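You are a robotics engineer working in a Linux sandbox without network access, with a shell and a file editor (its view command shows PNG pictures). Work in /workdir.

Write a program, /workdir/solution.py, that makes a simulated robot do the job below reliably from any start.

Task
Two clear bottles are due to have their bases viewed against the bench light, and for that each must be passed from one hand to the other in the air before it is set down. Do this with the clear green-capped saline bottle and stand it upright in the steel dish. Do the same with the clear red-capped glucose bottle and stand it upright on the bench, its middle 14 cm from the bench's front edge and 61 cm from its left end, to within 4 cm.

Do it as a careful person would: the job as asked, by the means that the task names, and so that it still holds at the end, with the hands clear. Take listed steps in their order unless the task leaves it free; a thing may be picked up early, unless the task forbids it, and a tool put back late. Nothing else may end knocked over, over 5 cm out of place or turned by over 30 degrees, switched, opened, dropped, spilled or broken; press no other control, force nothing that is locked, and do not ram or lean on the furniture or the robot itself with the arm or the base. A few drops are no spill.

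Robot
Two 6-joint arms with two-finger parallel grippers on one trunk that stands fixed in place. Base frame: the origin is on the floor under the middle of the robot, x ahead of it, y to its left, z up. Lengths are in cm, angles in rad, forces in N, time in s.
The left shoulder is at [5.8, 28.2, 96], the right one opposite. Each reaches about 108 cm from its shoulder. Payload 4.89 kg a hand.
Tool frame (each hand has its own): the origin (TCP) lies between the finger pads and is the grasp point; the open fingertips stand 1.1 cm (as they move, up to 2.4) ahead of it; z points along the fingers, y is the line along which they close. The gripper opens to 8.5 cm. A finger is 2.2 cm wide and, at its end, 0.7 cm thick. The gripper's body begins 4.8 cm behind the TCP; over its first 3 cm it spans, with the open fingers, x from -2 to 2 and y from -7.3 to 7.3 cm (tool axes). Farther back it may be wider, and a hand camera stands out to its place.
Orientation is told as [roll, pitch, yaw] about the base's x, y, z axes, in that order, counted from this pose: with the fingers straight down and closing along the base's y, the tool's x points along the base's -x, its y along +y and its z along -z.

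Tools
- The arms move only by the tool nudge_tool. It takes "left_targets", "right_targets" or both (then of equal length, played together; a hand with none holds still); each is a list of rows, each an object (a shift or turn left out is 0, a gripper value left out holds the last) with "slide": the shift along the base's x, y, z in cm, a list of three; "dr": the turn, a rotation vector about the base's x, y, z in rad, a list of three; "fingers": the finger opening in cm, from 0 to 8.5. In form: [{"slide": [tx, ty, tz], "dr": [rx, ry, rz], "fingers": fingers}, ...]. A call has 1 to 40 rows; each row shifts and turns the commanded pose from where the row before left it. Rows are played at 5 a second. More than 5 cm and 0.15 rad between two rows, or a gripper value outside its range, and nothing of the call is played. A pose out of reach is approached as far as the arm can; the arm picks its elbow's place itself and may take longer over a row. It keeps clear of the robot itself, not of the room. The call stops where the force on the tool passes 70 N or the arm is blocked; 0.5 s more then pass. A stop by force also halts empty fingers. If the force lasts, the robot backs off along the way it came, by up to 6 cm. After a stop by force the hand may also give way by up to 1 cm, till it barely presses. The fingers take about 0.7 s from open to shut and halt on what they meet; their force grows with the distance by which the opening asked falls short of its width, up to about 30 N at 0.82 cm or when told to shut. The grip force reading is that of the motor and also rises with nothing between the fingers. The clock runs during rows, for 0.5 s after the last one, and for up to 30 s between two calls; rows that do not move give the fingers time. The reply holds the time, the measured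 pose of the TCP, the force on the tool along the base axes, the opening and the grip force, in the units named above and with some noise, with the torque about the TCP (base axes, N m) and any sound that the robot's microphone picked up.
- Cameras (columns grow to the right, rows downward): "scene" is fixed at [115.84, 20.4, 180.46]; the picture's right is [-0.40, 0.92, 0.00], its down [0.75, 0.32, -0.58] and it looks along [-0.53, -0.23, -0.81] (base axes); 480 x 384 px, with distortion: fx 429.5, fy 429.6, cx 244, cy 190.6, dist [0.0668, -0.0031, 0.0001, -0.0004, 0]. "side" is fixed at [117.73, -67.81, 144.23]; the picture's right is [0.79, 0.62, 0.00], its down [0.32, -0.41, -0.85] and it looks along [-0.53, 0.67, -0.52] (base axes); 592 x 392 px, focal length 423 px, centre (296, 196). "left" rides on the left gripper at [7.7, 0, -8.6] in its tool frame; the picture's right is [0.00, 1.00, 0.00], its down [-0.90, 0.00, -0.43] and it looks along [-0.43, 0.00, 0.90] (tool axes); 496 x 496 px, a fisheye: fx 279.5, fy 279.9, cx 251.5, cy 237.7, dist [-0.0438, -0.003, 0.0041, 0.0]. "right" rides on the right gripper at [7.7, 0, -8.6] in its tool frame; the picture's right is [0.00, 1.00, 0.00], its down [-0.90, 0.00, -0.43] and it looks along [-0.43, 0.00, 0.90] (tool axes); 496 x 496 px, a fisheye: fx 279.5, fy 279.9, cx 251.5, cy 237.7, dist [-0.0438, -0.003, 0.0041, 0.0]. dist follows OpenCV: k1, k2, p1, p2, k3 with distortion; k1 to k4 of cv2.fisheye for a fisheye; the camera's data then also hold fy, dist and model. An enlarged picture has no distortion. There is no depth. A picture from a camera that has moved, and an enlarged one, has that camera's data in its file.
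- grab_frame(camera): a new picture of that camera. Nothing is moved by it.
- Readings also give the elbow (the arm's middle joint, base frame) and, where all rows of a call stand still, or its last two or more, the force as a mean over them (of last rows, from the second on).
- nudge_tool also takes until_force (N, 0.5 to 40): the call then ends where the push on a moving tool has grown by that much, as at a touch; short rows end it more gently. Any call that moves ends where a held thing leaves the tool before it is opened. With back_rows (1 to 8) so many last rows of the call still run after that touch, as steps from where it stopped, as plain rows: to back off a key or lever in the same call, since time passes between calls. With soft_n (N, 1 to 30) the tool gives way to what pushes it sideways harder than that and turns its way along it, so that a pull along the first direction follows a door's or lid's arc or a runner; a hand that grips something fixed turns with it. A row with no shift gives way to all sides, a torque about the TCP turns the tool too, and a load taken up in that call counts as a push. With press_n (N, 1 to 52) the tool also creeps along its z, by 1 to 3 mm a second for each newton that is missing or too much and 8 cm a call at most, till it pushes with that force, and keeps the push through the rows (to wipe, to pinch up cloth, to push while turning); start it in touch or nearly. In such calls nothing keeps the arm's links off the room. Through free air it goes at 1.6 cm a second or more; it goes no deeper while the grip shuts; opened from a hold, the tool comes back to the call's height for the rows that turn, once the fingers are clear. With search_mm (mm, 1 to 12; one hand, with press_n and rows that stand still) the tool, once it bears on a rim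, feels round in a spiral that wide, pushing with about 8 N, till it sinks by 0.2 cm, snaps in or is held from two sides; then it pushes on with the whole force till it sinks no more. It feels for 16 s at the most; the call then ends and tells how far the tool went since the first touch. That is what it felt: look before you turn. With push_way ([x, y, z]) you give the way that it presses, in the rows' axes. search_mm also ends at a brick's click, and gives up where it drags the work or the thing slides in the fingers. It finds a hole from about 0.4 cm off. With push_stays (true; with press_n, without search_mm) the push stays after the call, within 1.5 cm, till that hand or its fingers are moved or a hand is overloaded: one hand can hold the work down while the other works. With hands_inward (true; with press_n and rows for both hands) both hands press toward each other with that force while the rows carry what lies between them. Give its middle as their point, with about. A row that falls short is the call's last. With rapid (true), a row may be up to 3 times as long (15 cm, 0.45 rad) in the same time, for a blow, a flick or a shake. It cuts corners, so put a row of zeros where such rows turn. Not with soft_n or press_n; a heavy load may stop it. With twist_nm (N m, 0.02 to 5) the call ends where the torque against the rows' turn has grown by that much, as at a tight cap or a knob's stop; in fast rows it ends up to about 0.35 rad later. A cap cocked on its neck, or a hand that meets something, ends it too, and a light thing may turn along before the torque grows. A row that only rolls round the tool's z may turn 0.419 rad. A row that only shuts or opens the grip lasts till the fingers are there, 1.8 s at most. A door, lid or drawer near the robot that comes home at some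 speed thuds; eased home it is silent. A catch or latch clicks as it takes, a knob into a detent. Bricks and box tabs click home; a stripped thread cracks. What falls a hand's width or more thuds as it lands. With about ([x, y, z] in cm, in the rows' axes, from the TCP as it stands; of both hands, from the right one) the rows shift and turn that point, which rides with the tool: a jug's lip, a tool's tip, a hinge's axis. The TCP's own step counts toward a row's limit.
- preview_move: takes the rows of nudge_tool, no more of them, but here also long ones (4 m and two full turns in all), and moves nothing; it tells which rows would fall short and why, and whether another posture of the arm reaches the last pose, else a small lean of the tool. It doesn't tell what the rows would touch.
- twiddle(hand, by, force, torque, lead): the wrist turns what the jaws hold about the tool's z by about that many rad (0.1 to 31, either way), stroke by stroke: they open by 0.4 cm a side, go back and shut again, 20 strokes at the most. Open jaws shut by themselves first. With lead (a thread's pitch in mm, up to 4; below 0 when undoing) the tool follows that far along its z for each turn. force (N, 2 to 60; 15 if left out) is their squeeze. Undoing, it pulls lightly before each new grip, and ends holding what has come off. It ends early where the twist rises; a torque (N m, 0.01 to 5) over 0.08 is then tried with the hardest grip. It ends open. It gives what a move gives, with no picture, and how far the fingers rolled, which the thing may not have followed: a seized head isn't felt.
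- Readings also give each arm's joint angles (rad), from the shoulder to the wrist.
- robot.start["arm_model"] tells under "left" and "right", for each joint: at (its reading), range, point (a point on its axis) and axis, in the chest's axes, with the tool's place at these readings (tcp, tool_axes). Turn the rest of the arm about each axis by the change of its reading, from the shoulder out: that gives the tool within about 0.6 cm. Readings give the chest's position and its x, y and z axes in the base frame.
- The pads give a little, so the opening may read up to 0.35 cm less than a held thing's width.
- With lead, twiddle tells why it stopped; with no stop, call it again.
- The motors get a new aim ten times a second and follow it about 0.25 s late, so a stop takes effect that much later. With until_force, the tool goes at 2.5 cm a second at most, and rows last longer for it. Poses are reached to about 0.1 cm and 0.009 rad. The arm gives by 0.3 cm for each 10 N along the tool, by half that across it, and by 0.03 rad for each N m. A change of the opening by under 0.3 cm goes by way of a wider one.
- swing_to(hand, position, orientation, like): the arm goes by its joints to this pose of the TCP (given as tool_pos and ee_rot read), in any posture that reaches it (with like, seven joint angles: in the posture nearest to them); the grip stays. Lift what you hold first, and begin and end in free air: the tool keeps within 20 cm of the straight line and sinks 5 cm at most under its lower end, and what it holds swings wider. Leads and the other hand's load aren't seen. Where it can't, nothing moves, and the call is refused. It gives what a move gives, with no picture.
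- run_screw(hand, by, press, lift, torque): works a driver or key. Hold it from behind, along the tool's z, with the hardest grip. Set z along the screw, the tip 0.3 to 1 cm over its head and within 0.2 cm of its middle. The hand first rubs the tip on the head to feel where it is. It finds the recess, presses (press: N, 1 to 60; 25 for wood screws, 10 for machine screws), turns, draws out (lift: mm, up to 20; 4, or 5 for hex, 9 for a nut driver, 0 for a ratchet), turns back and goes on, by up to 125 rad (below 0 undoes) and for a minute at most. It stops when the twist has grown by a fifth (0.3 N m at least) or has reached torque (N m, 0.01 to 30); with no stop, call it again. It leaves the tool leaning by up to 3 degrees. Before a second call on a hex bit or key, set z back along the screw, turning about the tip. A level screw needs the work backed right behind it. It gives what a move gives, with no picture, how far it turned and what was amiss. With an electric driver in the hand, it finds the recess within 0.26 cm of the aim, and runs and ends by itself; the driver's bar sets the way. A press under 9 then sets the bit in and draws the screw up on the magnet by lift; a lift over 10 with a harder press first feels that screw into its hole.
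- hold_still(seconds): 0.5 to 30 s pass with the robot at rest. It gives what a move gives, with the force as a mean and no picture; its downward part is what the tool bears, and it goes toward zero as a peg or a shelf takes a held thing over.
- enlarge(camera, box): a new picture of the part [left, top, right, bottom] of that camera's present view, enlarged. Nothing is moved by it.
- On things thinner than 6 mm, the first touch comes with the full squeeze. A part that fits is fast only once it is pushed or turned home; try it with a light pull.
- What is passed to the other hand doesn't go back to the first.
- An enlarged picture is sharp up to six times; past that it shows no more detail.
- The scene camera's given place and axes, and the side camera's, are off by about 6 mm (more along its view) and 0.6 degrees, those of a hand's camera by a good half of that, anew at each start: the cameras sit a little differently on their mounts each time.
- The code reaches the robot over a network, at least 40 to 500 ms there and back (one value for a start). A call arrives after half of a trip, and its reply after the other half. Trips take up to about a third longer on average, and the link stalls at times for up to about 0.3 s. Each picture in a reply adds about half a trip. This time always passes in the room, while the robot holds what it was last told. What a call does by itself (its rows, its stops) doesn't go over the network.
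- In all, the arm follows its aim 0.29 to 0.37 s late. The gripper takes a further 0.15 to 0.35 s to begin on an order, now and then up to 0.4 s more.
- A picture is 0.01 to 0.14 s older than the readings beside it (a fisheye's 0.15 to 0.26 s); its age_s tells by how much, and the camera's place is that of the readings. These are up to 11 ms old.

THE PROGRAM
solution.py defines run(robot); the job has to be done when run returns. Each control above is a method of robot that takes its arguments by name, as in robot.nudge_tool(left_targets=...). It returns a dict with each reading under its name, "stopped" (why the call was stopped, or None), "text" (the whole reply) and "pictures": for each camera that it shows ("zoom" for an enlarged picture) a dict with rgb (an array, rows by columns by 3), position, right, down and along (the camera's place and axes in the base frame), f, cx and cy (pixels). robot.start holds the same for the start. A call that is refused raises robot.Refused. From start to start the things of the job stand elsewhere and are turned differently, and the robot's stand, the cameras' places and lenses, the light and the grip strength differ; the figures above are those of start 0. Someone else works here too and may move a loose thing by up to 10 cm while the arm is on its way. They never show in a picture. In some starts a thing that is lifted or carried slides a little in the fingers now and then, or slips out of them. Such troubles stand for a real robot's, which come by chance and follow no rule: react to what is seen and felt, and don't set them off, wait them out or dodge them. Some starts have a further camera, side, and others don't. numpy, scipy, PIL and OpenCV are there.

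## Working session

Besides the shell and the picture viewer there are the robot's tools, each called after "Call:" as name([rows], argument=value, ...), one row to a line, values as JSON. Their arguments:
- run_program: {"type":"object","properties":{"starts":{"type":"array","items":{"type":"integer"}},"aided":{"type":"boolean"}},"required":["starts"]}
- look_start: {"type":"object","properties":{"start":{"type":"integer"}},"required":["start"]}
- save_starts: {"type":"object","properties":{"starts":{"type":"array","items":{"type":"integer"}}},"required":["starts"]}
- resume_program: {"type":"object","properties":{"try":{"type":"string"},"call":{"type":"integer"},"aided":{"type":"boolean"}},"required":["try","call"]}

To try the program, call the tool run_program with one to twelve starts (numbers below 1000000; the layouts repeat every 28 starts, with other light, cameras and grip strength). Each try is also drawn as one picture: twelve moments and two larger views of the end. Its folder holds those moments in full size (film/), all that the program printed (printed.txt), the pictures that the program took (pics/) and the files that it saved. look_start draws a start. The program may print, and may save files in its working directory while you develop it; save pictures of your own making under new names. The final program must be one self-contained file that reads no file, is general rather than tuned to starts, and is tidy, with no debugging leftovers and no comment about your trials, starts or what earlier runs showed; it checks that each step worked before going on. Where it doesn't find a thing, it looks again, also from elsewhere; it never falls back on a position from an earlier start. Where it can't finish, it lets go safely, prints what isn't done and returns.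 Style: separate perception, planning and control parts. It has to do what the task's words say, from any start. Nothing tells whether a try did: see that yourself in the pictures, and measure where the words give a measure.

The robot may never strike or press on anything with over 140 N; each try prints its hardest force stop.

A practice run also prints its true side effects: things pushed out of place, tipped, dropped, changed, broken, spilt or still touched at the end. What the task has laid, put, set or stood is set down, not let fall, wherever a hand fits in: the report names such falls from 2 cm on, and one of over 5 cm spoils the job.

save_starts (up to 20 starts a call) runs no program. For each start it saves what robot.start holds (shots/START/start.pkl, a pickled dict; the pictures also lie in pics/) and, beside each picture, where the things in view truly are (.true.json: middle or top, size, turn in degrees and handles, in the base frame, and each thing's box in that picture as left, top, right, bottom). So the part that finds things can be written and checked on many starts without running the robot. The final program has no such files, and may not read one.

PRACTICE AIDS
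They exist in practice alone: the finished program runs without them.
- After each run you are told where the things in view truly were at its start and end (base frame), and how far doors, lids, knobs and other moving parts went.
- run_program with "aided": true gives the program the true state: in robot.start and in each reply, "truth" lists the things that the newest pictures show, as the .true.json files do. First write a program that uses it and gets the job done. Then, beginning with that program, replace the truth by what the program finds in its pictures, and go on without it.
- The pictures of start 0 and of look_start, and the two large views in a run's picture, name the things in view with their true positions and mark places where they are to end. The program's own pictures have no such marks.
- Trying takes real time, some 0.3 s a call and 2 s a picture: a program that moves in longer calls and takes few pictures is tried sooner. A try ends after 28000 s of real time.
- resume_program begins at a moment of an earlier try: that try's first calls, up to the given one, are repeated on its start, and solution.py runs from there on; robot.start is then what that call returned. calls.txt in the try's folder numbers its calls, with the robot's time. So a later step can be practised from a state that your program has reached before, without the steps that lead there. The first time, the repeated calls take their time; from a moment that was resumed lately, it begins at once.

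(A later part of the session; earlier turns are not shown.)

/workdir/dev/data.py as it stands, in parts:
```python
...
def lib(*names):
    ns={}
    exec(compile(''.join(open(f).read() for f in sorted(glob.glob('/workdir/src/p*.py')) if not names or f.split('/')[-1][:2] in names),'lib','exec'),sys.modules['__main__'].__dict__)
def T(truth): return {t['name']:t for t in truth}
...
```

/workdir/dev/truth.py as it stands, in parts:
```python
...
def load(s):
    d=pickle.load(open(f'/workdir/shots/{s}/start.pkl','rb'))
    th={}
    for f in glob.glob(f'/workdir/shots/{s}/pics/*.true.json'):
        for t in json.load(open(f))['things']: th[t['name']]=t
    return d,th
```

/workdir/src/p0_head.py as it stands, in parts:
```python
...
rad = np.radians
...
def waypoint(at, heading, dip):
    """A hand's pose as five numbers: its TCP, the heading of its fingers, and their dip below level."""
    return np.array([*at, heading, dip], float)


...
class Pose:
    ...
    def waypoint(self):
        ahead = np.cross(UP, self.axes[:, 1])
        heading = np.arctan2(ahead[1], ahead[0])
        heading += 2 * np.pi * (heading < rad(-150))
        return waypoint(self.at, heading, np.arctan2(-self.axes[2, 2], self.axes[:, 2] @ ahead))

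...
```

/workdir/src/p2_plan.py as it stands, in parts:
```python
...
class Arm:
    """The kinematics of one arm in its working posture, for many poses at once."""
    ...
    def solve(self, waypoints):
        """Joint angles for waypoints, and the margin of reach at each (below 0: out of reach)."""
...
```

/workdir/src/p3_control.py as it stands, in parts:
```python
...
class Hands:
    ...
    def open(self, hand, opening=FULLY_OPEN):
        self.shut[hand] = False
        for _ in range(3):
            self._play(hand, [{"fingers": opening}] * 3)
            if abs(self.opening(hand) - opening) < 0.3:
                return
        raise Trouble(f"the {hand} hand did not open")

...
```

```bash
cd /workdir; cat src/p4_job.py
```

```text
# ======================================================================================
# The job
# ======================================================================================

ATTEMPTS = 8                        # for each bottle
MOST_SLIDE = {BY_BODY: 2.3, BY_CAP: 1.6}


@dataclass
class Bottle:
    """A bottle and how far its part of the job has come. The taker is the hand on the side of its place."""
    name: str
    colour: str
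    taker: str
    into_dish: bool
    foot: np.ndarray = None
    passed: bool = False
    placed: bool = False

    @property
    def giver(self):
        return OTHER[self.taker]


class Job:
    def __init__(self, robot):
        self.hands = Hands(robot)
        self.cameras = Cameras(robot, self.hands)
        self.arms = {hand: Arm(robot.start, hand) for hand in HANDS}
        self.bottles = [Bottle("saline bottle", "green", taker="right", into_dish=True),
                        Bottle("glucose bottle", "red", taker="left", into_dish=False)]
        self.bench = self.dish = None

    # ---- Finding things ----------------------------------------------------------------

    def survey(self):
        """Measures the bench, brings both arms into their working posture, and finds the things."""
        self.hands.move("right", [BEFORE_SWING["right"]])
        self.hands.swing("right", HOME["right"], POSTURE["right"])
        self.bench = self.measure_bench()
        self.hands.move("left", [BEFORE_SWING["left"]])
        self.hands.swing("left", HOME["left"], POSTURE["left"])
        if self.bench is None:
            raise Trouble("the bench's front left corner was not found")
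        for hand in HANDS:
            self.cameras.refine_mount(hand)

        def both_caps(views):
            caps = [locate_cap(views, bottle.colour, self.standing_cap(2.0)) for bottle in self.bottles]
            return (views, caps) if all(caps) else None

        views, caps = self.search(both_caps, "a bottle")
        self.cameras.align_fixed(views, caps)
        for bottle, (cap, _) in zip(self.bottles, caps):
            bottle.foot = cap - CAP_MIDDLE * UP
        self.bench.corner[2] = np.mean([bottle.foot[2] for bottle in self.bottles])
        self.find_dish()

    def measure_bench(self):
        """Sights the bench's corner from one place after another until two sightings meet."""
        corners = []
        for lookout in CORNER_LOOKOUTS:
            self.hands.move("left", [lookout])
            view = self.cameras.look(["left"])["left"]
            seen = corner_in_view(view)
            if seen:
                corner = (view.position, *seen)
                for earlier in corners:
                    bench = bench_from_corners([earlier, corner])
                    if bench:
                        return bench
                corners.append(corner)
        return None

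    def search(self, find, what):
        """What find makes of all cameras' views; while that is nothing, the hands look from elsewhere."""
        found = find(self.cameras.look())
        for hand, lookout in LOOKOUTS:
            if found is None:
                self.travel(hand, lookout)
                found = find(self.cameras.look())
                self.travel(hand, HOME[hand])
        if found is None:
            raise Trouble(f"{what} was not found")
        return found

    def standing_cap(self, height_error=0.4):
        """A guess at the cap of a bottle that stands somewhere on the front of the bench."""
        return Sighting.near(self.bench.point(14.0, 90.0, CAP_MIDDLE), (8.0, 25.0, height_error))

    def find_bottle(self, bottle):
        cap, _ = self.search(lambda views: locate_cap(views, bottle.colour, self.standing_cap()),
                             f"the {bottle.name}, standing upright,")
        bottle.foot = cap - CAP_MIDDLE * UP

    def find_dish(self):
        middle = self.bench.point(16.0, 122.0, DISH_FLOOR)
        self.dish = self.search(lambda views: locate_dish(views, middle, (18.0, 34.0)), "the steel dish")

    def dish_has_moved(self, cameras):
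        """Looks at the dish once more, and takes note if it is elsewhere now."""
        dish = locate_dish(self.cameras.look(cameras), self.dish.at, (13.0, 13.0))
        if dish is None or flat_distance(dish.at, self.dish.at) < 1.5:
            return False
        self.dish = dish
        return True

    def cap_near(self, bottle, foot, error, cameras):
        """The cap of a bottle whose foot is thought to be here; all cameras look if these don't see it."""
        guess = Sighting.near(foot + CAP_MIDDLE * UP, error)
        found = (locate_cap(self.cameras.look(cameras), bottle.colour, guess)
                 or locate_cap(self.cameras.look(), bottle.colour, guess))
        if found is None:
            raise Trouble(f"the {bottle.name} is not where it was")
        return found[0]

    def check_hold(self, bottle, hand, grip, cameras=None):
        """Makes sure by the opening and by sight that a hand holds the bottle well, and notes its foot."""
        if abs(self.hands.opening(hand) - grip.width) > 0.3:
            raise Trouble(f"the {bottle.name} slipped in or out of the {hand} hand")
        expected = self.hands.pose(hand).at - grip.height * UP
        bottle.foot = self.cap_near(bottle, expected, (1.0, 1.0, 1.2), cameras or [hand]) - CAP_MIDDLE * UP
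        if np.linalg.norm(bottle.foot - expected) > MOST_SLIDE[grip]:
            raise Trouble(f"the {bottle.name} slid too far in the {hand} hand")

    def goal(self, bottle):
        if bottle.into_dish:
            return np.append(self.dish.at[:2], self.bench.height + DISH_FLOOR)
        return self.bench.point(FROM_FRONT_EDGE, FROM_LEFT_END)

    def is_in_place(self, bottle):
        self.find_bottle(bottle)
        if bottle.into_dish:
            self.find_dish()
            return self.dish.room_around(bottle.foot) > -0.5
        return flat_distance(bottle.foot, self.goal(bottle)) < PLACE_TOLERANCE / 2

    # ---- Moving ------------------------------------------------------------------------

    def space(self, hand, but=None, other_arm=True):
        """What a hand has to keep clear of, but for one bottle."""
        balls = [bottle_balls(b.foot) for b in self.bottles if b is not but and b.foot is not None]
        if other_arm:
            balls.append(self.arms[OTHER[hand]].balls(self.hands.joints(OTHER[hand])[None])[0])
        return Space(self.arms[hand], self.bench, self.dish, np.vstack([np.empty((0, 4)), *balls]))

    def travel(self, hand, end):
        self.hands.move(hand, plan_route(self.space(hand), self.hands.where(hand), end))

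    def carry(self, bottle, hand, grip, route):
        """Moves a held bottle. A bottle held by its body can sink into the fingers unnoticed: it goes in short legs."""
        for end in route:
            start = self.hands.where(hand)
            legs = 1 + int(flat_distance(start, end) / 5.0) * (grip is BY_BODY)
            for point in np.linspace(start, end, legs + 1)[1:]:
                self.hands.move(hand, [point], CARRYING)
                self.check_hold(bottle, hand, grip)

    def draw_back(self, hand):
        """Takes an open hand away from the bottle between its fingers."""
        here = self.hands.where(hand)
        self.hands.move(hand, [shifted(here, BACK_OFF, BACK_OFF * np.tan(here[4]))], CARRYING)

    def go_home(self, hand):
        """Rises over the bottles' tops and goes back to the waiting pose."""
        if not self.hands.is_at(hand, HOME[hand]):
            here = self.hands.where(hand)
            rise = self.bench.height + BOTTLE_HEIGHT + 5.0 - here[2]
            if rise > 1.0:
                self.hands.move(hand, [shifted(here, up=rise)])
            self.travel(hand, HOME[hand])
        if self.hands.opening(hand) < FULLY_OPEN - 0.3:
            self.hands.open(hand)

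    # ---- The steps ---------------------------------------------------------------------

    def pick(self, bottle, hand, grip, lift):
        """Goes in to a standing bottle, looking at each stop, and lifts it."""
        heading = plan_heading(self.space(hand, but=bottle), bottle.foot, grip)
        planned_for = bottle.foot
        self.travel(hand, shifted(grip.at(bottle.foot, heading), FAR_LOOK, 4.0))
        for back, up, error, most in ((NEAR_LOOK, 2.0, 4.0, 3.0), (0.0, 0.0, 2.0, 2.0)):
            bottle.foot = self.cap_near(bottle, bottle.foot, (error, error, 0.6), [hand]) - CAP_MIDDLE * UP
            if flat_distance(bottle.foot, planned_for) > most:
                raise Trouble(f"the {bottle.name} has been moved")
            planned_for = bottle.foot
            self.hands.move(hand, [shifted(grip.at(bottle.foot, heading), back, up)], GENTLE if up == 0.0 else CARRYING)
        self.grasp(bottle, hand, grip)
        if self.dish.distance(bottle.foot) > 0.0:
            self.bench.corner[2] = bottle.foot[2]
        self.carry(bottle, hand, grip, [shifted(self.hands.where(hand), up=lift)])

    def grasp(self, bottle, hand, grip):
        """Shuts a hand that is seen to have the bottle between its fingers."""
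        bottle.foot = self.cap_near(bottle, bottle.foot, (1.0, 1.0, 1.0), [hand]) - CAP_MIDDLE * UP
        hold = grip.at(bottle.foot, self.hands.where(hand)[3])
        miss = np.linalg.norm(hold[:3] - self.hands.pose(hand).at)
        if miss > 1.6:
            raise Trouble(f"the {bottle.name} is not between the fingers of the {hand} hand")
        if miss > 0.45:
            self.hands.move(hand, [hold], GENTLE)
        self.hands.close(hand)
        self.check_hold(bottle, hand, grip)

    def hand_over(self, bottle):
        """The giver holds the bottle out in the air; the taker gets it by the cap; the giver lets go."""
        giver, taker = bottle.giver, bottle.taker
        offer, heading = plan_pass(self.space(giver, bottle, other_arm=False), self.space(taker, bottle, other_arm=False),
                                   self.hands.where(giver), self.goal(bottle))
        self.carry(bottle, giver, BY_BODY, [shifted(offer, up=self.hands.pose(giver).at[2] - bottle.foot[2] - BY_BODY.height)])
        self.hands.open(taker, BY_CAP.opening)
        self.travel(taker, shifted(BY_CAP.at(bottle.foot, heading), NEAR_LOOK + 1.0))
        self.check_hold(bottle, giver, BY_BODY, HANDS)
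        if self.hands.feel(taker, BY_CAP.at(bottle.foot, heading), step=0.5, force=6.0):
            raise Trouble(f"the {taker} hand touched something on its way to the cap")
        self.grasp(bottle, taker, BY_CAP)
        self.hands.open(giver)
        self.check_hold(bottle, taker, BY_CAP)
        bottle.passed = True
        self.draw_back(giver)
        self.go_home(giver)
        self.check_hold(bottle, taker, BY_CAP)

    def set_down(self, bottle):
        """Carries the bottle over its place and lowers it until it is felt to stand."""
        hand, watchers = bottle.taker, self.cameras.fixed + [bottle.giver]
        if bottle.into_dish:
            self.dish_has_moved(watchers)
        for _ in range(3):
            goal, space = self.goal(bottle), self.space(hand, but=bottle)
            in_hand = self.hands.pose(hand).to_tool(bottle.foot + BY_CAP.height * UP)
            over = BY_CAP.at(goal + CARRY_HEIGHT * UP, plan_heading(space, goal, BY_CAP))
            over[:3] -= tool_axes(over) @ in_hand
            self.carry(bottle, hand, BY_CAP, plan_route(space, self.hands.where(hand), over, BY_CAP))
            if not (bottle.into_dish and self.dish_has_moved(watchers)):
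                break
        touched = self.hands.feel(hand, shifted(self.hands.where(hand), up=goal[2] - bottle.foot[2] - 1.2), step=0.3)
        self.check_hold(bottle, hand, BY_CAP)
        if not touched or bottle.foot[2] > goal[2] + 0.7:
            raise Trouble(f"the {bottle.name} did not come to stand at the height of its place")
        self.hands.open(hand, BY_CAP.opening)
        self.draw_back(hand)
        self.go_home(hand)

    def put_aside(self, bottle, hand):
        """Stands whatever a hand still holds on the nearest flat spot."""
        here = self.hands.where(hand)
        grip = BY_BODY if self.hands.opening(hand) > BY_BODY.width - 0.3 else BY_CAP
        foot = plan_rest(self.space(hand, but=bottle), here, grip)
        if flat_distance(foot, here) > 0.5:
            over = grip.at(foot + CARRY_HEIGHT * UP, here[3])
            self.hands.move(hand, [shifted(here, up=over[2] - here[2]), waypoint(over[:3], *here[3:])], CARRYING)
        here = self.hands.where(hand)
        self.hands.feel(hand, shifted(here, up=foot[2] + grip.height - 2.0 - here[2]), step=0.3)

    def clear_hands(self, bottle):
        """After a trouble: leaves the bottle standing, and both hands open at their waiting poses."""
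        order = [bottle.taker, bottle.giver]
        if self.hands.holds(bottle.taker) and not self.hands.holds(bottle.giver):
            order.reverse()
        for hand in order:
            if self.hands.holds(hand) and not self.hands.holds(OTHER[hand]):
                try:
                    self.put_aside(bottle, hand)
                except Trouble as trouble:
                    print(f"While putting the {bottle.name} down: {trouble}.")
            if self.hands.holds(hand):
                self.hands.open(hand, FULLY_OPEN if hand == bottle.giver else BY_CAP.opening)
            elif self.hands.shut[hand]:
                self.hands.move(hand, [shifted(self.hands.where(hand), up=6.0)], CARRYING)
            if self.bench.measure(self.hands.pose(hand).at)[0] > -4.0:
                self.draw_back(hand)
            bottle.foot = None
            self.go_home(hand)

    def deliver(self, bottle):
        """Passes and places one bottle. Once passed, it stays with the taker, also when it has to be picked up again."""
        for _ in range(ATTEMPTS):
            self.find_bottle(bottle)
            try:
                if bottle.passed:
                    self.pick(bottle, bottle.taker, BY_CAP, CARRY_HEIGHT)
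                else:
                    self.pick(bottle, bottle.giver, BY_BODY, PASS_HEIGHT)
                    self.hand_over(bottle)
                self.set_down(bottle)
            except Trouble as trouble:
                print(f"Starting over with the {bottle.name}: {trouble}.")
                self.clear_hands(bottle)
                self.find_dish()
                continue
            bottle.placed = self.is_in_place(bottle)
            if bottle.placed:
                return
        raise Trouble(f"the {bottle.name} did not get to its place in {ATTEMPTS} attempts")

    def do(self):
        self.survey()
        for _ in range(3):
            for bottle in self.bottles:
                if not bottle.placed:
                    self.deliver(bottle)
            for bottle in self.bottles:
                bottle.placed = self.is_in_place(bottle)
            if all(bottle.placed for bottle in self.bottles):
                return

    def report(self):
        for bottle in self.bottles:
            place = "in the steel dish" if bottle.into_dish else "at its place on the bench"
            if bottle.placed:
                print(f"Done: the {bottle.name} was passed from hand to hand and stands {place}.")
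            else:
                print(f"Not done: the {bottle.name} {'was' if bottle.passed else 'was not'} passed, "
                      f"and does not stand {place}.")


def run(robot):
    job = Job(robot)
    try:
        job.do()
    except Trouble as trouble:
        print(f"Stopped: {trouble}.")
    job.report()
```

```bash
cd /workdir; cat src/p2_plan.py; cat dev/harness.py; cat dev/an.py
```

```text
# ======================================================================================
# Planning
# ======================================================================================

@dataclass(frozen=True)
class Grip:
    """A way to hold a bottle: the TCP's height over its base, the dip, and the opening before and in the hold."""
    height: float
    dip: float
    opening: float
    width: float

    def at(self, foot, heading):
        return waypoint(foot + self.height * UP, heading, self.dip)


BY_BODY = Grip(height=6.9, dip=rad(8), opening=FULLY_OPEN, width=6.7)
BY_CAP = Grip(height=14.9, dip=rad(15), opening=6.2, width=3.7)

PASS_HEIGHT = 7.0                   # of the bottle's base over the bench
CARRY_HEIGHT = 4.5
PASS_ANGLE = rad(108)               # between the two hands' headings
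FAR_LOOK, NEAR_LOOK, BACK_OFF = 16.0, 8.5, 12.0     # distances from a bottle
LEAST_MARGIN, EASY_MARGIN = 0.3, 4.0

HOME = {"left": waypoint((52, 42, 112), rad(-25), rad(25)), "right": waypoint((52, -28, 112), 0.0, rad(25))}
POSTURE = {"left": (0.0, -0.11, 0.0, 1.87, -0.09, -1.5, 0.08), "right": (0.3, -0.11, 0.0, 1.87, -0.09, -1.86, 0.08)}

# Poses from which a hand's camera looks down on the bench's left end, and further ones over the bench.
CORNER_LOOKOUTS = [waypoint((x, y, 120), rad(90), rad(90)) for x, y in ((68, 83), (53, 87), (52, 99), (72, 70), (56, 68))]
LOOKOUTS = [(hand, waypoint(at, rad(heading), rad(35))) for hand, at, heading in (
    ("right", (56, -12, 122), 20), ("left", (56, 18, 122), -20), ("right", (56, -28, 117), -25), ("left", (58, 46, 122), 10))]
BEFORE_SWING = {"left": waypoint((54, 46, 120), rad(180), rad(90)), "right": waypoint((46, -14, 118), rad(180), rad(90))}

# Balls (x, y, z, radius) that fill the open hand, in its tool frame, and a bottle, from its foot.
HAND_BALLS = np.array(
    [(x, side * y, z, r) for side in (-1, 1) for x, y, z, r in (
        (0, 4.7, 0.3, 1.3), (0, 5.2, -2.0, 1.6), (0, 5.5, -4.5, 2.0), (0, 4.7, -7.5, 2.4), (-3.4, 1.2, -9.9, 2.3))]
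    + [(0, 0, -11, 4.2), (0, 0, -15, 4.2), (0, 0, -19, 4.5), (8, 0, -9.7, 2.8), (0, 0, -24.2, 5.8)])
BOTTLE_BALLS = np.array([(0, 0, z, r) for z, r in ((3, 3.6), (6, 3.6), (9, 3.6), (12, 3.0), (14.6, 2.3))])

# Boxes to stay out of, as low and high corners in the bench's measures (from front, from left, above).
BENCH_TOP = ((0, 0, -100), (100, 200, 0))
EQUIPMENT = ((27, 0, 0), (100, 200, 20))
CONTROL_PANEL = ((-10, 153, 33), (100, 200, 100))
FREE_STRIP = (7.0, 20.0)            # from the front edge: where a bottle may be carried or passed


def bottle_balls(foot):
    return BOTTLE_BALLS + np.append(foot, 0.0)


def box_distance(points, low, high):
    beyond = np.maximum(np.array(low) - points, points - np.array(high))
    return np.linalg.norm(np.maximum(beyond, 0), axis=-1) + np.minimum(beyond.max(axis=-1), 0)


def risk(margins):
    """A cost, in cm of detour, for passing so near to things or to the arm's limits."""
    return np.maximum(EASY_MARGIN - margins, 0) ** 2 + 1000.0 * (margins < LEAST_MARGIN)


class Arm:
    """The kinematics of one arm in its working posture, for many poses at once."""

    def __init__(self, start, hand):
        model, chest, chest_axes = start["arm_model"][hand], start["chest position"], np.array(start["chest axes"])
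        self.zero, self.range = np.array(model["at"]), np.array(model["range"])
        self.points = np.array(model["point"]) @ chest_axes + chest
        self.directions = np.array(model["axis"]) @ chest_axes
        self.tcp = np.array(model["tcp"]) @ chest_axes + chest
        self.tool = (np.array(model["tool_axes"]) @ chest_axes).T
        self.moving = self.range[:, 1] > self.range[:, 0]
        self.posture = np.array(POSTURE[hand])

    def forward(self, joints):
        """The TCP, the tool's axes, and each joint's point and direction."""
        rotation, shift = np.tile(np.eye(3), (len(joints), 1, 1)), np.zeros((len(joints), 3))
        points, directions = [], []
        for point, direction, angles in zip(self.points, self.directions, (joints - self.zero).T):
            points.append(rotation @ point + shift)
            directions.append(rotation @ direction)
            rotation = rotation @ turn(np.outer(angles, direction))
            shift = points[-1] - rotation @ point
        return rotation @ self.tcp + shift, rotation @ self.tool, np.stack(points, 1), np.stack(directions, 1)

    def solve(self, waypoints):
        """Joint angles for waypoints, and the margin of reach at each (below 0: out of reach)."""
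        axes, lever = tool_axes(waypoints), 20.0
        joints = np.tile(self.posture, (len(waypoints), 1))
        for _ in range(12):
            tcp, tool, points, directions = self.forward(joints)
            error = np.hstack([waypoints[:, :3] - tcp, lever / 2 * np.cross(tool, axes, axis=1).sum(axis=2)])
            rates = np.concatenate([np.cross(directions, tcp[:, None] - points), lever * directions], axis=2)
            step = (rates @ np.linalg.solve(rates.transpose(0, 2, 1) @ rates + 0.5 * np.eye(6), error[..., None]))[..., 0]
            step /= np.maximum(1.0, np.abs(step).max(axis=1, keepdims=True) / 0.5)
            joints = np.clip(joints + step, *self.range.T)
        miss = np.linalg.norm(error, axis=1)
        to_limit = np.minimum(joints - self.range[:, 0], self.range[:, 1] - joints)[:, self.moving].min(axis=1)
        return joints, np.where(miss > 0.2, -miss, 10.0 * to_limit)

    def balls(self, joints):
        """Balls (n by m by 4) that fill the forearm, the wrist and the hand."""
        tcp, tool, points, _ = self.forward(joints)
        elbow, wrist, knuckle = points[:, 3], points[:, 4], points[:, 5]
        links = np.concatenate([np.linspace(elbow, wrist, 7, axis=1), np.linspace(wrist, knuckle, 3, axis=1)], axis=1)
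        centres = np.concatenate([links, tcp[:, None] + HAND_BALLS[:, :3] @ tool.transpose(0, 2, 1)], axis=1)
        radii = np.concatenate([np.full(links.shape[1], 6.0), HAND_BALLS[:, 3]])
        return np.concatenate([centres, np.broadcast_to(radii[:, None], (*centres.shape[:2], 1))], axis=2)


@dataclass
class Space:
    """What one arm has to keep clear of: the bench, the dish, and balls for bottles and the other arm."""
    arm: Arm
    bench: Bench
    dish: Dish
    obstacles: np.ndarray

    def with_bottle(self, foot):
        return Space(self.arm, self.bench, self.dish, np.vstack([self.obstacles, bottle_balls(foot)]))

    def clearance(self, balls, boxes):
        measures = self.bench.measure(balls[..., :3])
        gaps = [box_distance(measures, *box) for box in boxes]
        gaps += [np.linalg.norm(balls[..., :3] - ball[:3], axis=-1) - ball[3] for ball in self.obstacles]
        return (np.min(gaps, axis=0) - balls[..., 3]).min(axis=-1)

    def margins(self, waypoints, grip=None):
        """The least of clearance and reach at each waypoint, also for a bottle held with this grip."""
        flat = waypoints.reshape(-1, 5)
        joints, reach = self.arm.solve(flat)
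        balls = self.arm.balls(joints)
        least = [reach, self.clearance(balls, (EQUIPMENT, CONTROL_PANEL)),
                 2.0 + (box_distance(self.bench.measure(balls[..., :3]), *BENCH_TOP) - balls[..., 3]).min(axis=1)]
        if self.dish:
            least.append(1.0 + (self.dish.distance(balls[..., :3]) - balls[..., 3]).min(axis=1))
        if grip:
            feet = np.pad(flat[:, :3] - grip.height * UP, ((0, 0), (0, 1)))
            least.append(self.clearance(feet[:, None] + BOTTLE_BALLS, (EQUIPMENT,)))
        return np.min(least, axis=0).reshape(waypoints.shape[:-1])

    def risk_along(self, starts, ends, grip=None, samples=5):
        """The worst risk on straight ways, their starts left out."""
        ways = np.linspace(*np.broadcast_arrays(starts, ends), samples + 1)[1:]
        return risk(self.margins(ways, grip)).max(axis=0)


def cheapest(costs, what):
    index = np.unravel_index(np.argmin(costs), np.shape(costs))
    if costs[index] >= 1000.0:
        raise Trouble(f"there is no safe way to {what}")
    return index if len(index) > 1 else index[0]


def plan_route(space, start, end, grip=None):
    """Waypoints to the end: straight, or by one detour. A held bottle stays low and over the free strip."""
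    samples = int(np.clip(np.linalg.norm(end[:3] - start[:3]) / 3.0 + 5.0 * abs(end[3] - start[3]), 3, 16))
    straight = space.risk_along(start, end, grip, samples)
    if straight <= risk(space.margins(np.array([start, end]), grip)).max() + 1.0 < 1000.0:
        return [end]
    middle = space.bench.measure((start[:3] + end[:3]) / 2)
    fronts, rises = (np.linspace(*FREE_STRIP, 4), (0.0,)) if grip else ((-18.0, -10.0, 0.0, 8.0), (0.0, 10.0, 20.0))
    vias = np.array([waypoint(space.bench.point(front, middle[1] + aside, middle[2] + rise), heading, end[4])
                     for front, aside, rise in itertools.product(fronts, (-12.0, 0.0, 12.0), rises)
                     for heading in (start[3], (start[3] + end[3]) / 2, end[3])])
    detours = (np.linalg.norm(vias[:, :3] - start[:3], axis=1) + np.linalg.norm(vias[:, :3] - end[:3], axis=1)
               - np.linalg.norm(end[:3] - start[:3]))
    risks = np.maximum(space.risk_along(start, vias, grip, samples), space.risk_along(vias, end, grip, samples))
    best = cheapest(np.append(0.1 * detours + 0.5 + risks, straight), "move the hand there")
    return [end] if best == len(vias) else [vias[best], end]


def plan_heading(space, foot, grip):
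    """The best heading for a hand to go in to a bottle at this foot, and to draw back from it."""
    outward = heading_to(space.arm.points[0], foot)
    turns = rad(np.arange(-50.0, 50.1, 5.0))
    holds = np.array([grip.at(foot, outward + by) for by in turns])
    costs = (space.risk_along(np.array([shifted(hold, FAR_LOOK + 2.0, 4.0) for hold in holds]), holds, samples=6)
             + risk(space.margins(np.array([shifted(hold, up=PASS_HEIGHT) for hold in holds]))) + 2.0 * np.abs(turns))
    return outward + turns[cheapest(costs, "reach the bottle's place")]


def plan_pass(giving, taking, hold, goal):
    """Where the giver, now at hold, offers the bottle, and the heading on which the taker comes in."""
    bench, here = giving.bench, giving.bench.measure(hold[:3])
    feet = np.array([bench.point(front, here[1] + aside, PASS_HEIGHT) for front, aside in itertools.product(
        np.append(np.linspace(*FREE_STRIP, 4), np.clip(here[0], *FREE_STRIP)), np.arange(-20.0, 20.1, 4.0))])
    side = np.sign(giving.arm.points[0, 1])
    headings = -side * rad(np.arange(24.0, 84.1, 10.0))
    offers = np.array([[BY_BODY.at(foot, heading) for heading in headings] for foot in feet])
    takes = np.array([[BY_CAP.at(foot, heading + side * PASS_ANGLE) for heading in headings] for foot in feet])

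    def drawn_back(points):
        return points - np.pad(BACK_OFF * level(points[..., 3]), ((0, 0), (0, 0), (0, 2)))

    costs = (giving.risk_along(hold, offers, BY_BODY, 4) + giving.risk_along(offers, drawn_back(offers), samples=2)
             + taking.risk_along(drawn_back(takes), takes, samples=2) + 1.5 * np.abs(headings + side * PASS_ANGLE / 2))
    over_dish = np.maximum(BOTTLE_RADIUS + 3.0 - giving.dish.distance(feet - PASS_HEIGHT * UP), 0)
    costs += (0.3 * flat_distance(feet, hold) + 0.1 * flat_distance(feet, goal) + 2.0 * over_dish)[:, None]
    best = cheapest(costs, "pass the bottle")
    return offers[best], takes[best][3]


def plan_rest(space, hold, grip):
    """The nearest foot on the bare bench, or well inside the dish, at which a held bottle can be stood."""
    here = space.bench.measure(hold[:3])
    below = space.bench.point(here[0], here[1])
    if here[0] > BOTTLE_RADIUS and (space.dish.distance(below) > BOTTLE_RADIUS or space.dish.room_around(below) > 0):
        return below
    feet = np.array([space.bench.point(front, here[1] + aside) for front, aside in itertools.product(
        np.linspace(*FREE_STRIP, 5), np.arange(-30.0, 30.1, 3.0))])
    costs = (risk(space.margins(np.array([grip.at(foot + UP, hold[3]) for foot in feet]), grip))
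             + risk(space.dish.distance(feet) - BOTTLE_RADIUS - 1.0) + 0.3 * flat_distance(feet, below))
    return feet[cheapest(costs, "put the bottle aside")]


# ---- development harness (not part of the final program) ----
import pickle, time, traceback
_run = run
class _Spy:
    def __init__(s, robot): s.r, s.start, s.Refused, s.log = robot, robot.start, robot.Refused, []
    def __getattr__(s, name):
        def call(**k):
            where = [f.name for f in traceback.extract_stack()[:-1] if f.name not in ('_call', '_play', 'run', '<module>', 'do', '_picture', '<dictcomp>', 'look')][-4:]
            try: o = getattr(s.r, name)(**k)
            except Exception as e:
                s.log.append((name, k, where, {'error': str(e)})); raise
            s.log.append((name, k, where, {a: (b if a != 'pictures' else {c: {x: y for x, y in p.items() if x != 'rgb'} for c, p in b.items()}) for a, b in o.items()}))
            return o
        return call
def run(robot):
    spy = _Spy(robot); notes = []
    init = Job.__init__
    def keep(self, r): init(self, r); spy.job = self
    Job.__init__ = keep
    try: _run(spy)
    finally:
        j = spy.job
        pickle.dump(dict(log=spy.log, start={k: v for k, v in robot.start.items() if k != 'pictures'}, offsets=j.cameras.offsets,
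                         bench=j.bench and (j.bench.corner, j.bench.heading), dish=j.dish and (j.dish.at, j.dish.heading),
                         feet=[b.foot for b in j.bottles]), open('log.pkl', 'wb'))
import sys,glob,pickle,numpy as np
from scipy.spatial.transform import Rotation
np.set_printoptions(precision=1,suppress=True,linewidth=200)
def R_of(st,h): return Rotation.from_euler('xyz',st[h+'_ee_rot']).as_matrix()@np.diag([-1.,1,-1])
def trace(f,lo=0,hi=999):
    L=pickle.load(open(f,'rb'))
    for i,(name,k,where,o) in enumerate(L['log'],1):
        if not lo<=i<=hi or name=='grab_frame': continue
        s=f"{i} {'>'.join(w for w in where[-2:])} {name[:5]} {k.get('camera','')}"
        if 'time' in o and 'left_tool_pos' in o:
            h='left' if 'left_targets' in k or k.get('hand')=='left' else 'right'
            s+=f"t{o['time']:.1f} {h[0]} {np.array(o[h+'_tool_pos'])} F{np.array(o[h+'_contact_force'])} w{o[h+'_gripper_width']} {(o['stopped'] or '')[:70]}"
        if 'error' in o: s+=o['error']
        for t in o.get('truth',[]):
            if t['name'] in('saline bottle','glucose bottle') and name!='grab_frame': s+=f" {t['name'][0]}{np.array(t['centre'])}t{t['tilt']}"
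        print(s)
def events(f):
    L=pickle.load(open(f,'rb'));st=L['start'];last={};out=[];F=0
    for i,(name,k,where,o) in enumerate(L['log'],1):
        if 'left_tool_pos' in o:
            st=o;F=max(F,*[np.linalg.norm(o[h+'_contact_force']) for h in('left','right')])
            for l in o['text'].split('\n'):
                if any(w in l for w in('thud','reach','short','blocked','left the')): out.append(f'{i} {where[-2:]} {l[:90]}')
        for t in o.get('truth',[]):
            if t['name'] not in('saline bottle','glucose bottle','steel dish'): continue
            c=np.array(t['centre']);n=t['name']
            held=[h for h in('left','right') if st[h+'_grip_force']>10 and st[h+'_gripper_width']>1.5 and 'bottle' in n and np.linalg.norm(c-st[h+'_tool_pos'])<12]
            cur={h:(c-st[h+'_tool_pos'])@R_of(st,h) for h in held} or {'free':c}
            for h,v in cur.items():
                if h in last.get(n,{}) and np.linalg.norm(v-last[n][h])>(0.45 if h!='free' else 0.6): out.append(f"{i} {where[-2:]} {n[:3]} {h} d{v-last[n][h]} c{c} tilt{t['tilt']}")
            last[n]=cur
    print(f.split('/')[-2],f'Fmax {F:.0f}',*['\n    '+x for x in out[:14]])
if __name__=='__main__':
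    if len(sys.argv)>2: trace(f'/workdir/runs/{sys.argv[1]}/log.pkl',*map(int,sys.argv[2:]))
    else:
        for f in sorted(glob.glob(f'/workdir/runs/{sys.argv[1]}*/log.pkl')): events(f)
```

```bash
cd /workdir; cat dev/data.py dev/truth.py dev/mont.py | head -80; python3 - <<'E'
import pickle,glob,numpy as np,sys
sys.path.insert(0,'dev')
np.set_printoptions(precision=2,suppress=True,linewidth=200)
for f in sorted(glob.glob('runs/009*/log.pkl')):
    L=pickle.load(open(f,'rb'))
    print(f.split('/')[1],L['bench'],L['dish'],{k:v for k,v in L['offsets'].items() if k in('left','right')})
E
ls runs/009_start26 runs/009_start26/pics | head -80
```

```text
import pickle,glob,sys,numpy as np
sys.path.insert(0,'/workdir/src')
from scipy.spatial.transform import Rotation
def runs(pat='007_*'):
    for f in sorted(glob.glob(f'/workdir/runs/{pat}/pics.pkl')): yield f.split('/')[-2],pickle.load(open(f,'rb'))
def lib(*names):
    ns={}
    exec(compile(''.join(open(f).read() for f in sorted(glob.glob('/workdir/src/p*.py')) if not names or f.split('/')[-1][:2] in names),'lib','exec'),sys.modules['__main__'].__dict__)
def T(truth): return {t['name']:t for t in truth}
def R_of(st,h): return Rotation.from_euler('xyz',st[h+'_ee_rot']).as_matrix()@np.diag([-1.,1,-1])
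import pickle,json,glob
def load(s):
    d=pickle.load(open(f'/workdir/shots/{s}/start.pkl','rb'))
    th={}
    for f in glob.glob(f'/workdir/shots/{s}/pics/*.true.json'):
        for t in json.load(open(f))['things']: th[t['name']]=t
    return d,th
import cv2,numpy as np,sys,os
def mont(ims,out,cols=4,size=496,labels=None,bgr=False):
    T=[]
    for i,im in enumerate(ims):
        if isinstance(im,str): lab=os.path.basename(im); im=cv2.imread(im)
        else: lab=labels[i] if labels else str(i); im=im if bgr else np.ascontiguousarray(im[...,::-1])
        W,H=(size,size) if np.isscalar(size) else size
        k=min(W/im.shape[1],H/im.shape[0]); im=cv2.resize(im,None,fx=k,fy=k,interpolation=cv2.INTER_AREA if k<1 else cv2.INTER_CUBIC)[:H,:W]
        t=np.zeros((H,W,3),np.uint8);t[:im.shape[0],:im.shape[1]]=im
        cv2.putText(t,str(lab),(4,16),0,0.5,(0,255,255),1,cv2.LINE_AA);T.append(t)
    while len(T)%cols: T.append(np.zeros_like(T[0]))
    cv2.imwrite(out,np.vstack([np.hstack(T[i:i+cols]) for i in range(0,len(T),cols)]))
if __name__=='__main__': mont(sys.argv[4:],sys.argv[1],int(sys.argv[2]),int(sys.argv[3]))
009_start15 (array([58.98, 95.4 , 89.99]), 3.875409442231813e-18) (array([ 70.98, -26.6 ,  90.39]), np.float64(1.6057029118347832)) {'right': array([ 0.08, -0.4 , -0.22]), 'left': array([ 0.1 , -0.02,  0.61])}
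009_start17 (array([69.88, 90.09, 89.9 ]), -0.006981317007977316) (array([ 81.03, -34.52,  90.3 ]), np.float64(1.413716694115407)) {'right': array([-0.18, -0.34,  0.14]), 'left': array([-0.22,  0.2 ,  0.  ])}
009_start19 (array([70.  , 90.22, 89.97]), 3.875409442231813e-18) (array([ 78.75, -29.53,  90.37]), np.float64(1.9024088846738192)) {'right': array([-0.14, -0.28,  1.01]), 'left': array([-0.26, -0.16, -0.4 ])}
009_start20 (array([59.97, 90.02, 89.96]), -0.006981317007977317) (array([ 72.86, -30.59,  90.36]), np.float64(1.48352986419518)) {'right': array([0.46, 0.18, 0.29]), 'left': array([ 0.38, -0.08, -0.68])}
009_start22 (array([58.88, 95.62, 89.91]), -0.013962634015954635) (array([ 69.92, -38.59,  90.31]), np.float64(1.6580627893946132)) {'right': array([ 0.18, -0.36, -0.29]), 'left': array([ 0.48, -0.04,  0.11])}
009_start23 (array([ 70.18, 100.27,  89.91]), -0.006981317007977316) (array([ 79.83, -26.09,  90.31]), np.float64(0.06981317007977318)) {'right': array([ 0.22,  0.38, -0.22]), 'left': array([-0.24,  0.12,  0.4 ])}
009_start24 (array([65.02, 95.03, 89.92]), 3.875409442231813e-18) (array([ 78.02, -33.97,  90.32]), np.float64(1.3439035240356336)) {'right': array([-0.26, -0.02, -0.36]), 'left': array([0.48, 0.1 , 0.22])}
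009_start26 (array([63.39, 90.25, 72.47]), -0.0034906585039886566) None {'right': array([ 0.48, -0.14, -0.29]), 'left': array([0.3, 0. , 0.5])}
009_start27 (array([69.9 , 94.96, 89.98]), 1.734723475976807e-18) (array([ 85.15, -28.29,  90.38]), np.float64(1.5533430342749532)) {'right': array([0.02, 0.  , 0.25]), 'left': array([ 0.46, -0.22,  0.29])}
009_start28 (array([64.78, 95.23, 89.91]), -0.0034906585039886566) (array([ 79.35, -25.82,  90.31]), np.float64(1.6929693744344998)) {'right': array([ 0.14, -0.18,  0.14]), 'left': array([ 0.08,  0.44, -0.22])}
009_start29 (array([63.5 , 89.81, 72.71]), 0.003490658503988662) None {'right': array([ 0.1 , -0.06, -0.32]), 'left': array([ 0.42, -0.18,  0.11])}
009_start30 (array([63.39, 90.1 , 71.81]), -0.0034906585039886566) None {'right': array([-0.1 , -0.12,  0.47]), 'left': array([0.26, 0.12, 0.22])}
runs/009_start26:
calls.txt
film
film.png
log.pkl
pics
printed.txt
solution.py

runs/009_start26/pics:
000_left.json
000_left.png
000_right.json
000_right.png
000_scene.json
000_scene.png
000_side.json
000_side.png
006_left.json
006_left.png
008_left.json
008_left.png
012_left.json
012_left.png
013_right.json
013_right.png
014_scene.json
014_scene.png
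015_right.json
015_right.png
016_left.json
016_left.png
017_side.json
017_side.png
018_scene.json
018_scene.png
019_right.json
019_right.png
020_left.json
020_left.png
021_side.json
021_side.png
023_scene.json
023_scene.png
024_right.json
024_right.png
025_left.json
025_left.png
026_side.json
026_side.png
030_scene.json
030_scene.png
031_right.json
031_right.png
032_left.json
032_left.png
033_side.json
033_side.png
037_scene.json
037_scene.png
038_right.json
038_right.png
039_left.json
039_left.png
040_side.json
040_side.png
044_scene.json
044_scene.png
045_right.json
045_right.png
046_left.json
046_left.png
047_side.json
047_side.png
```

```bash
cd /workdir; python3 dev/mont.py /tmp/m.png 4 400 runs/009_start26/pics/00[68]_left.png runs/009_start29/pics/00[68]_left.png runs/009_start22/pics/00[68]_left.png runs/009_start15/pics/00[68]_left.png; cat runs/009_start26/pics/006_left.json | head -40
```

```text
{"position": [68.08, 90.73, 128.6], "right": [1.0, 0.0054, 0.0013], "down": [0.0042, -0.9009, 0.4339], "along": [0.0036, -0.4339, -0.9009], "f": 279.5, "cx": 251.5, "cy": 237.7, "fy": 279.9, "dist": [-0.0438, -0.003, 0.0041, 0.0], "model": "fisheye", "age_s": 0.18}
```

View /tmp/m.png

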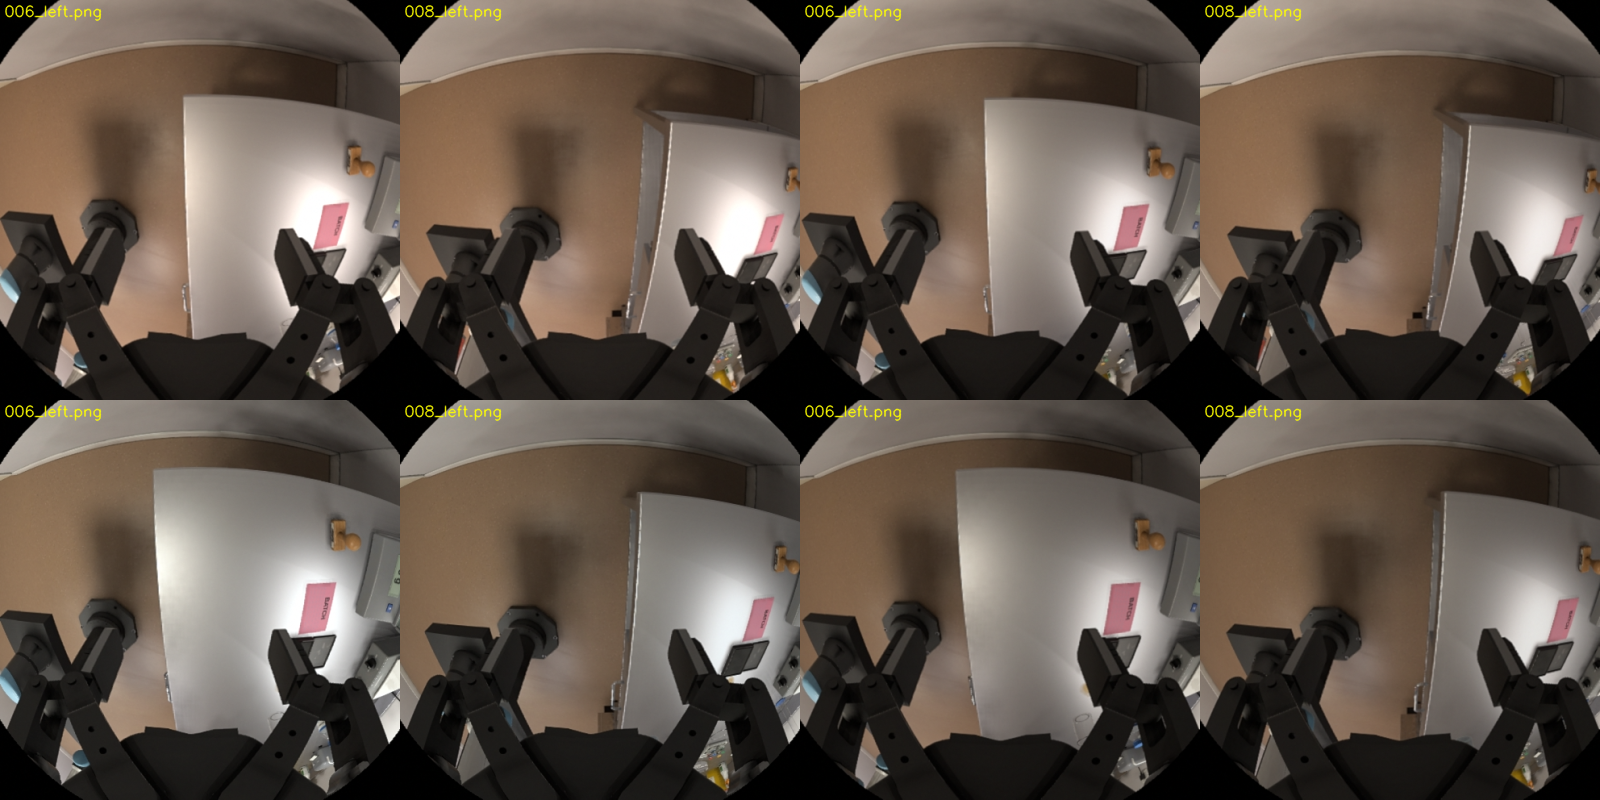

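```bash
cd /workdir; python3 - <<'E' 2>&1 | head -70
import pickle,glob,numpy as np,sys
sys.path.insert(0,'dev')
from data import *
lib('p0','p1','p2')
np.set_printoptions(precision=2,suppress=True,linewidth=200)
for f in sorted(glob.glob('runs/00[89]*/log.pkl')):
    L=pickle.load(open(f,'rb'))
    if L['dish'] is None: continue
    th={}
    for n,k,w,o in L['log']: th.update(T(o.get('truth',[])))
    d=th['steel dish']; s=th['saline bottle']
    h=L['dish'][1]; ax=np.array([[np.cos(h),np.sin(h)],[-np.sin(h),np.cos(h)]])
    print(f.split('/')[1],list(L['offsets']),'dish err',ax@(L['dish'][0][:2]-d['centre'][:2]),'saline off',ax@(np.array(s['centre'][:2])-d['centre'][:2]),np.degrees(h).round(),d.get('turn'), d['centre'])
st=L['start']
print(st['left_joint angles'])
arm=Arm(st,'left'); arm.posture=np.array([0.7,0.3,0,1.1,1.4,1.57,0.016-0.8])
for n,k,w,o in L['log'][:9]:
    if 'left_joint angles' in o: print(n,o['left_tool_pos'],o['left_joint angles'])
print(arm.range)
for n,k,w,o in L['log'][:6]:
    if 'left_joint angles' in o: arm.posture=np.array(o['left_joint angles'])
for hd in (90,60):
  print(hd)
  for x in (68,72,76,80):
    W=np.array([waypoint((x,y,120),rad(hd),rad(90)) for y in (50,56,62,68,74,80,86)])
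    print(x,arm.solve(W)[1])
E
```

```text
008_start0 ['scene', 'right', 'left', 'side'] dish err [0.02 0.35] saline off [-0.09  0.11] 95.0 None [79.3, -25.6, 91.0]
008_start9 ['scene', 'right', 'left', 'side'] dish err [ 0.42 -0.27] saline off [ 0.44 -0.36] 84.0 None [81.2, -22.5, 91.0]
009_start15 ['scene', 'right', 'left', 'side'] dish err [-0.44 -0.87] saline off [-0.63 -0.98] 92.0 None [70.1, -26.2, 91.0]
009_start17 ['scene', 'right', 'left', 'side'] dish err [-0.01  0.58] saline off [ 1.77 -0.33] 81.0 None [81.6, -34.6, 91.0]
009_start19 ['scene', 'right', 'left', 'side'] dish err [ 0.08 -0.61] saline off [-0.22 -0.35] 109.0 None [78.2, -29.8, 91.0]
009_start20 ['scene', 'right', 'left', 'side'] dish err [ 0.57 -0.62] saline off [ 0.66 -0.65] 85.0 None [72.2, -31.1, 91.0]
009_start22 ['scene', 'right', 'left', 'side'] dish err [-0.47 -0.89] saline off [-0.39 -0.97] 95.0 None [69.0, -38.2, 91.0]
009_start23 ['scene', 'right', 'left', 'side'] dish err [0.37 0.58] saline off [ 0.19 -0.11] 4.0 None [79.5, -26.7, 91.0]
009_start24 ['scene', 'right', 'left', 'side'] dish err [-0.24 -0.18] saline off [-0.34 -0.28] 77.0 None [77.9, -33.7, 91.0]
009_start27 ['scene', 'right', 'left', 'side'] dish err [0.11 0.05] saline off [0.09 0.4 ] 89.0 None [85.2, -28.4, 91.0]
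009_start28 ['scene', 'right', 'left', 'side'] dish err [-0.23 -0.02] saline off [-0.51 -0.04] 97.0 None [79.3, -25.6, 91.0]
[0.164, 0.003, 0.0, 1.419, 1.422, 1.571, 0.164]
nudge_tool [52.06, 20.77, 120.07] [0.164, 0.003, 0.0, 1.419, 1.422, 1.571, 0.164]
swing_to [52.06, 20.76, 120.07] [0.164, 0.003, 0.0, 1.419, 1.422, 1.571, 0.164]
nudge_tool [68.0, 83.02, 120.04] [-0.766, 0.695, 0.0, 0.468, 1.161, 1.567, -2.335]
nudge_tool [53.0, 87.07, 120.01] [-0.97, 0.374, 0.0, 0.974, 1.347, 1.574, -2.548]
nudge_tool [53.97, 45.92, 119.97] [-0.361, -0.058, 0.0, 1.48, 1.419, 1.576, -0.358]
swing_to [51.97, 42.03, 112.0] [-0.848, -0.119, 0.0, 1.969, -0.74, -0.515, -0.955]
[[-2.97  2.97]
 [-1.66  1.95]
 [ 0.    0.  ]
 [ 0.03  2.86]
 [-1.15  4.76]
 [-2.97  2.97]
 [-3.05  3.05]]
90
68 [10.38 10.    9.39  8.51  7.3   5.58  2.6 ]
72 [  8.84   8.41   7.71   6.68   5.14   2.42 -45.26]
76 [  6.94   6.42   5.53   4.07   0.72 -50.05 -39.66]
80 [  4.29   3.45   1.57 -13.82 -47.34 -38.98 -37.34]
60
68 [6.15 5.25 4.41 3.62 2.9  2.25 1.65]
72 [  6.36   5.51   4.7    3.94   3.25   2.42 -45.28]
76 [  6.55   5.74   4.96   4.07   0.72 -50.06 -39.61]
80 [  4.29   3.45   1.57 -13.82 -47.34 -38.95 -37.28]
```

```bash
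cd /workdir; python3 dev/an.py 009 | cut -c1-170 | head -60; cat runs/009_start17/printed.txt; python3 dev/an.py 009_start17 40 90 | cut -c1-210 | head -40
```

```text
009_start15 Fmax 5
009_start17 Fmax 5
009_start19 Fmax 5 
    35 ['carry', 'move'] stopped in row 7 (left hand): the held thing left the tool; the commanded pose is now the  
    35 ['carry', 'move'] sal left d[-7.  -0.   1.1] c[ 82.2 -10.1  98. ] tilt0 
    112 ['carry', 'move'] glu right d[-3.2  0.1  0.5] c[ 78.8   9.5 101.8] tilt0
009_start20 Fmax 6
009_start22 Fmax 5
009_start23 Fmax 5
009_start24 Fmax 6
009_start26 Fmax 2
009_start27 Fmax 5
009_start28 Fmax 5
009_start29 Fmax 2
009_start30 Fmax 2
Done: the saline bottle was passed from hand to hand and stands in the steel dish.
Done: the glucose bottle was passed from hand to hand and stands at its place on the bench.
40 travel>move nudge t63.2 r [ 79.9 -20.5 111.9] F[ 0.2  1.  -0.6] w6.23  s[ 84.  -11.8 105. ]t0 g[80.5 10.5 98. ]t0
43 hand_over>feel nudge t69.0 r [ 83.9 -11.7 111.8] F[0.4 0.  0.5] w6.23  s[ 84.  -11.8 105. ]t0 g[80.5 10.5 98. ]t0
45 grasp>close nudge t71.3 r [ 83.9 -11.7 111.8] F[ 0.4 -0.9  1.5] w3.72  s[ 84.  -11.8 104.9]t1 g[80.5 10.5 98. ]t0
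47 hand_over>open nudge t73.5 l [ 84.  -11.8 104. ] F[-0.3  0.3  0.1] w8.48  s[ 83.9 -11.8 104.9]t1 g[80.5 10.5 98. ]t0
49 draw_back>move nudge t76.8 l [ 75.3  -3.6 105.7] F[-0.2  0.2  0.6] w8.48  s[ 83.9 -11.7 104.9]t1 g[80.5 10.5 98. ]t0
50 go_home>move nudge t78.3 l [ 75.3  -3.6 110.9] F[ 0.8 -0.3  0.6] w8.48  s[ 83.9 -11.8 104.9]t1 g[80.5 10.5 98. ]t0
51 travel>move nudge t82.9 l [ 51.9  42.2 112.1] F[0.4 0.7 0.4] w8.48  s[ 83.9 -11.8 104.9]t1 g[80.5 10.5 98. ]t0
56 carry>move nudge t89.8 r [ 82.2 -32.8 109.9] F[-0.8  0.5  0.5] w3.72  s[ 82.1 -32.9 103. ]t1 g[80.5 10.5 98. ]t0
61 set_down>feel nudge t96.2 r [ 82.2 -32.8 105.3] F[ 0.3  0.3 -0.5] w3.72 stopped in row 20 (right hand): the force on the tool changed by as mu s[ 82.1 -32.9  98.4]t1 g[80.5 10.5 98. ]t0
63 set_down>open nudge t98.4 r [ 82.1 -32.8 105.3] F[-0.3 -0.1 -0.2] w6.26  s[ 82.2 -32.9  98.4]t0 g[80.5 10.5 98. ]t0
64 draw_back>move nudge t101.4 r [ 70.2 -34.3 108.5] F[ 0.1  0.6 -0.3] w6.26  s[ 82.2 -32.9  98.4]t0 g[80.5 10.5 98. ]t0
65 go_home>move nudge t102.6 r [ 70.2 -34.2 110.9] F[-0.2  0.2  0.2] w6.2  s[ 82.2 -32.9  98.4]t0 g[80.5 10.5 98. ]t0
66 travel>move nudge t105.0 r [ 52.1 -28.  112. ] F[-0.8 -0.4 -0.4] w6.2  s[ 82.2 -32.9  98.4]t0 g[80.5 10.5 98. ]t0
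67 go_home>open nudge t106.8 r [ 52.1 -28.  112. ] F[ 0.5  0.1 -1.2] w8.52  s[ 82.2 -32.9  98.4]t0 g[80.5 10.5 98. ]t0
80 travel>move nudge t115.7 r [ 67.3   1.4 101.1] F[-0.2 -0.6 -0.1] w8.52  s[ 82.2 -32.9  98.4]t0 g[80.5 10.5 98. ]t0
82 pick>move nudge t118.4 r [72.8  5.2 98.9] F[-0.5  0.   0.1] w8.52  s[ 82.2 -32.9  98.4]t0 g[80.5 10.5 98. ]t0
84 pick>move nudge t121.7 r [80.1 10.4 97. ] F[-0.4  1.   0. ] w8.52  s[ 82.2 -32.9  98.4]t0 g[80.5 10.5 98. ]t0
86 grasp>close nudge t124.8 r [80.1 10.3 97. ] F[ 0.5 -0.1  0.9] w6.7  s[ 82.2 -32.9  98.4]t0 g[80.5 10.6 98. ]t0
88 carry>move nudge t127.4 r [ 80.   10.4 104. ] F[ 0.   0.1 -4.1] w6.7  s[ 82.2 -32.9  98.4]t0 g[ 80.4  10.7 105.1]t0
90 carry>move nudge t130.4 r [ 80.1  10.4 104. ] F[ 0.3  1.2 -3.7] w6.7  s[ 82.2 -32.9  98.4]t0 g[ 80.4  10.8 105. ]t0
```

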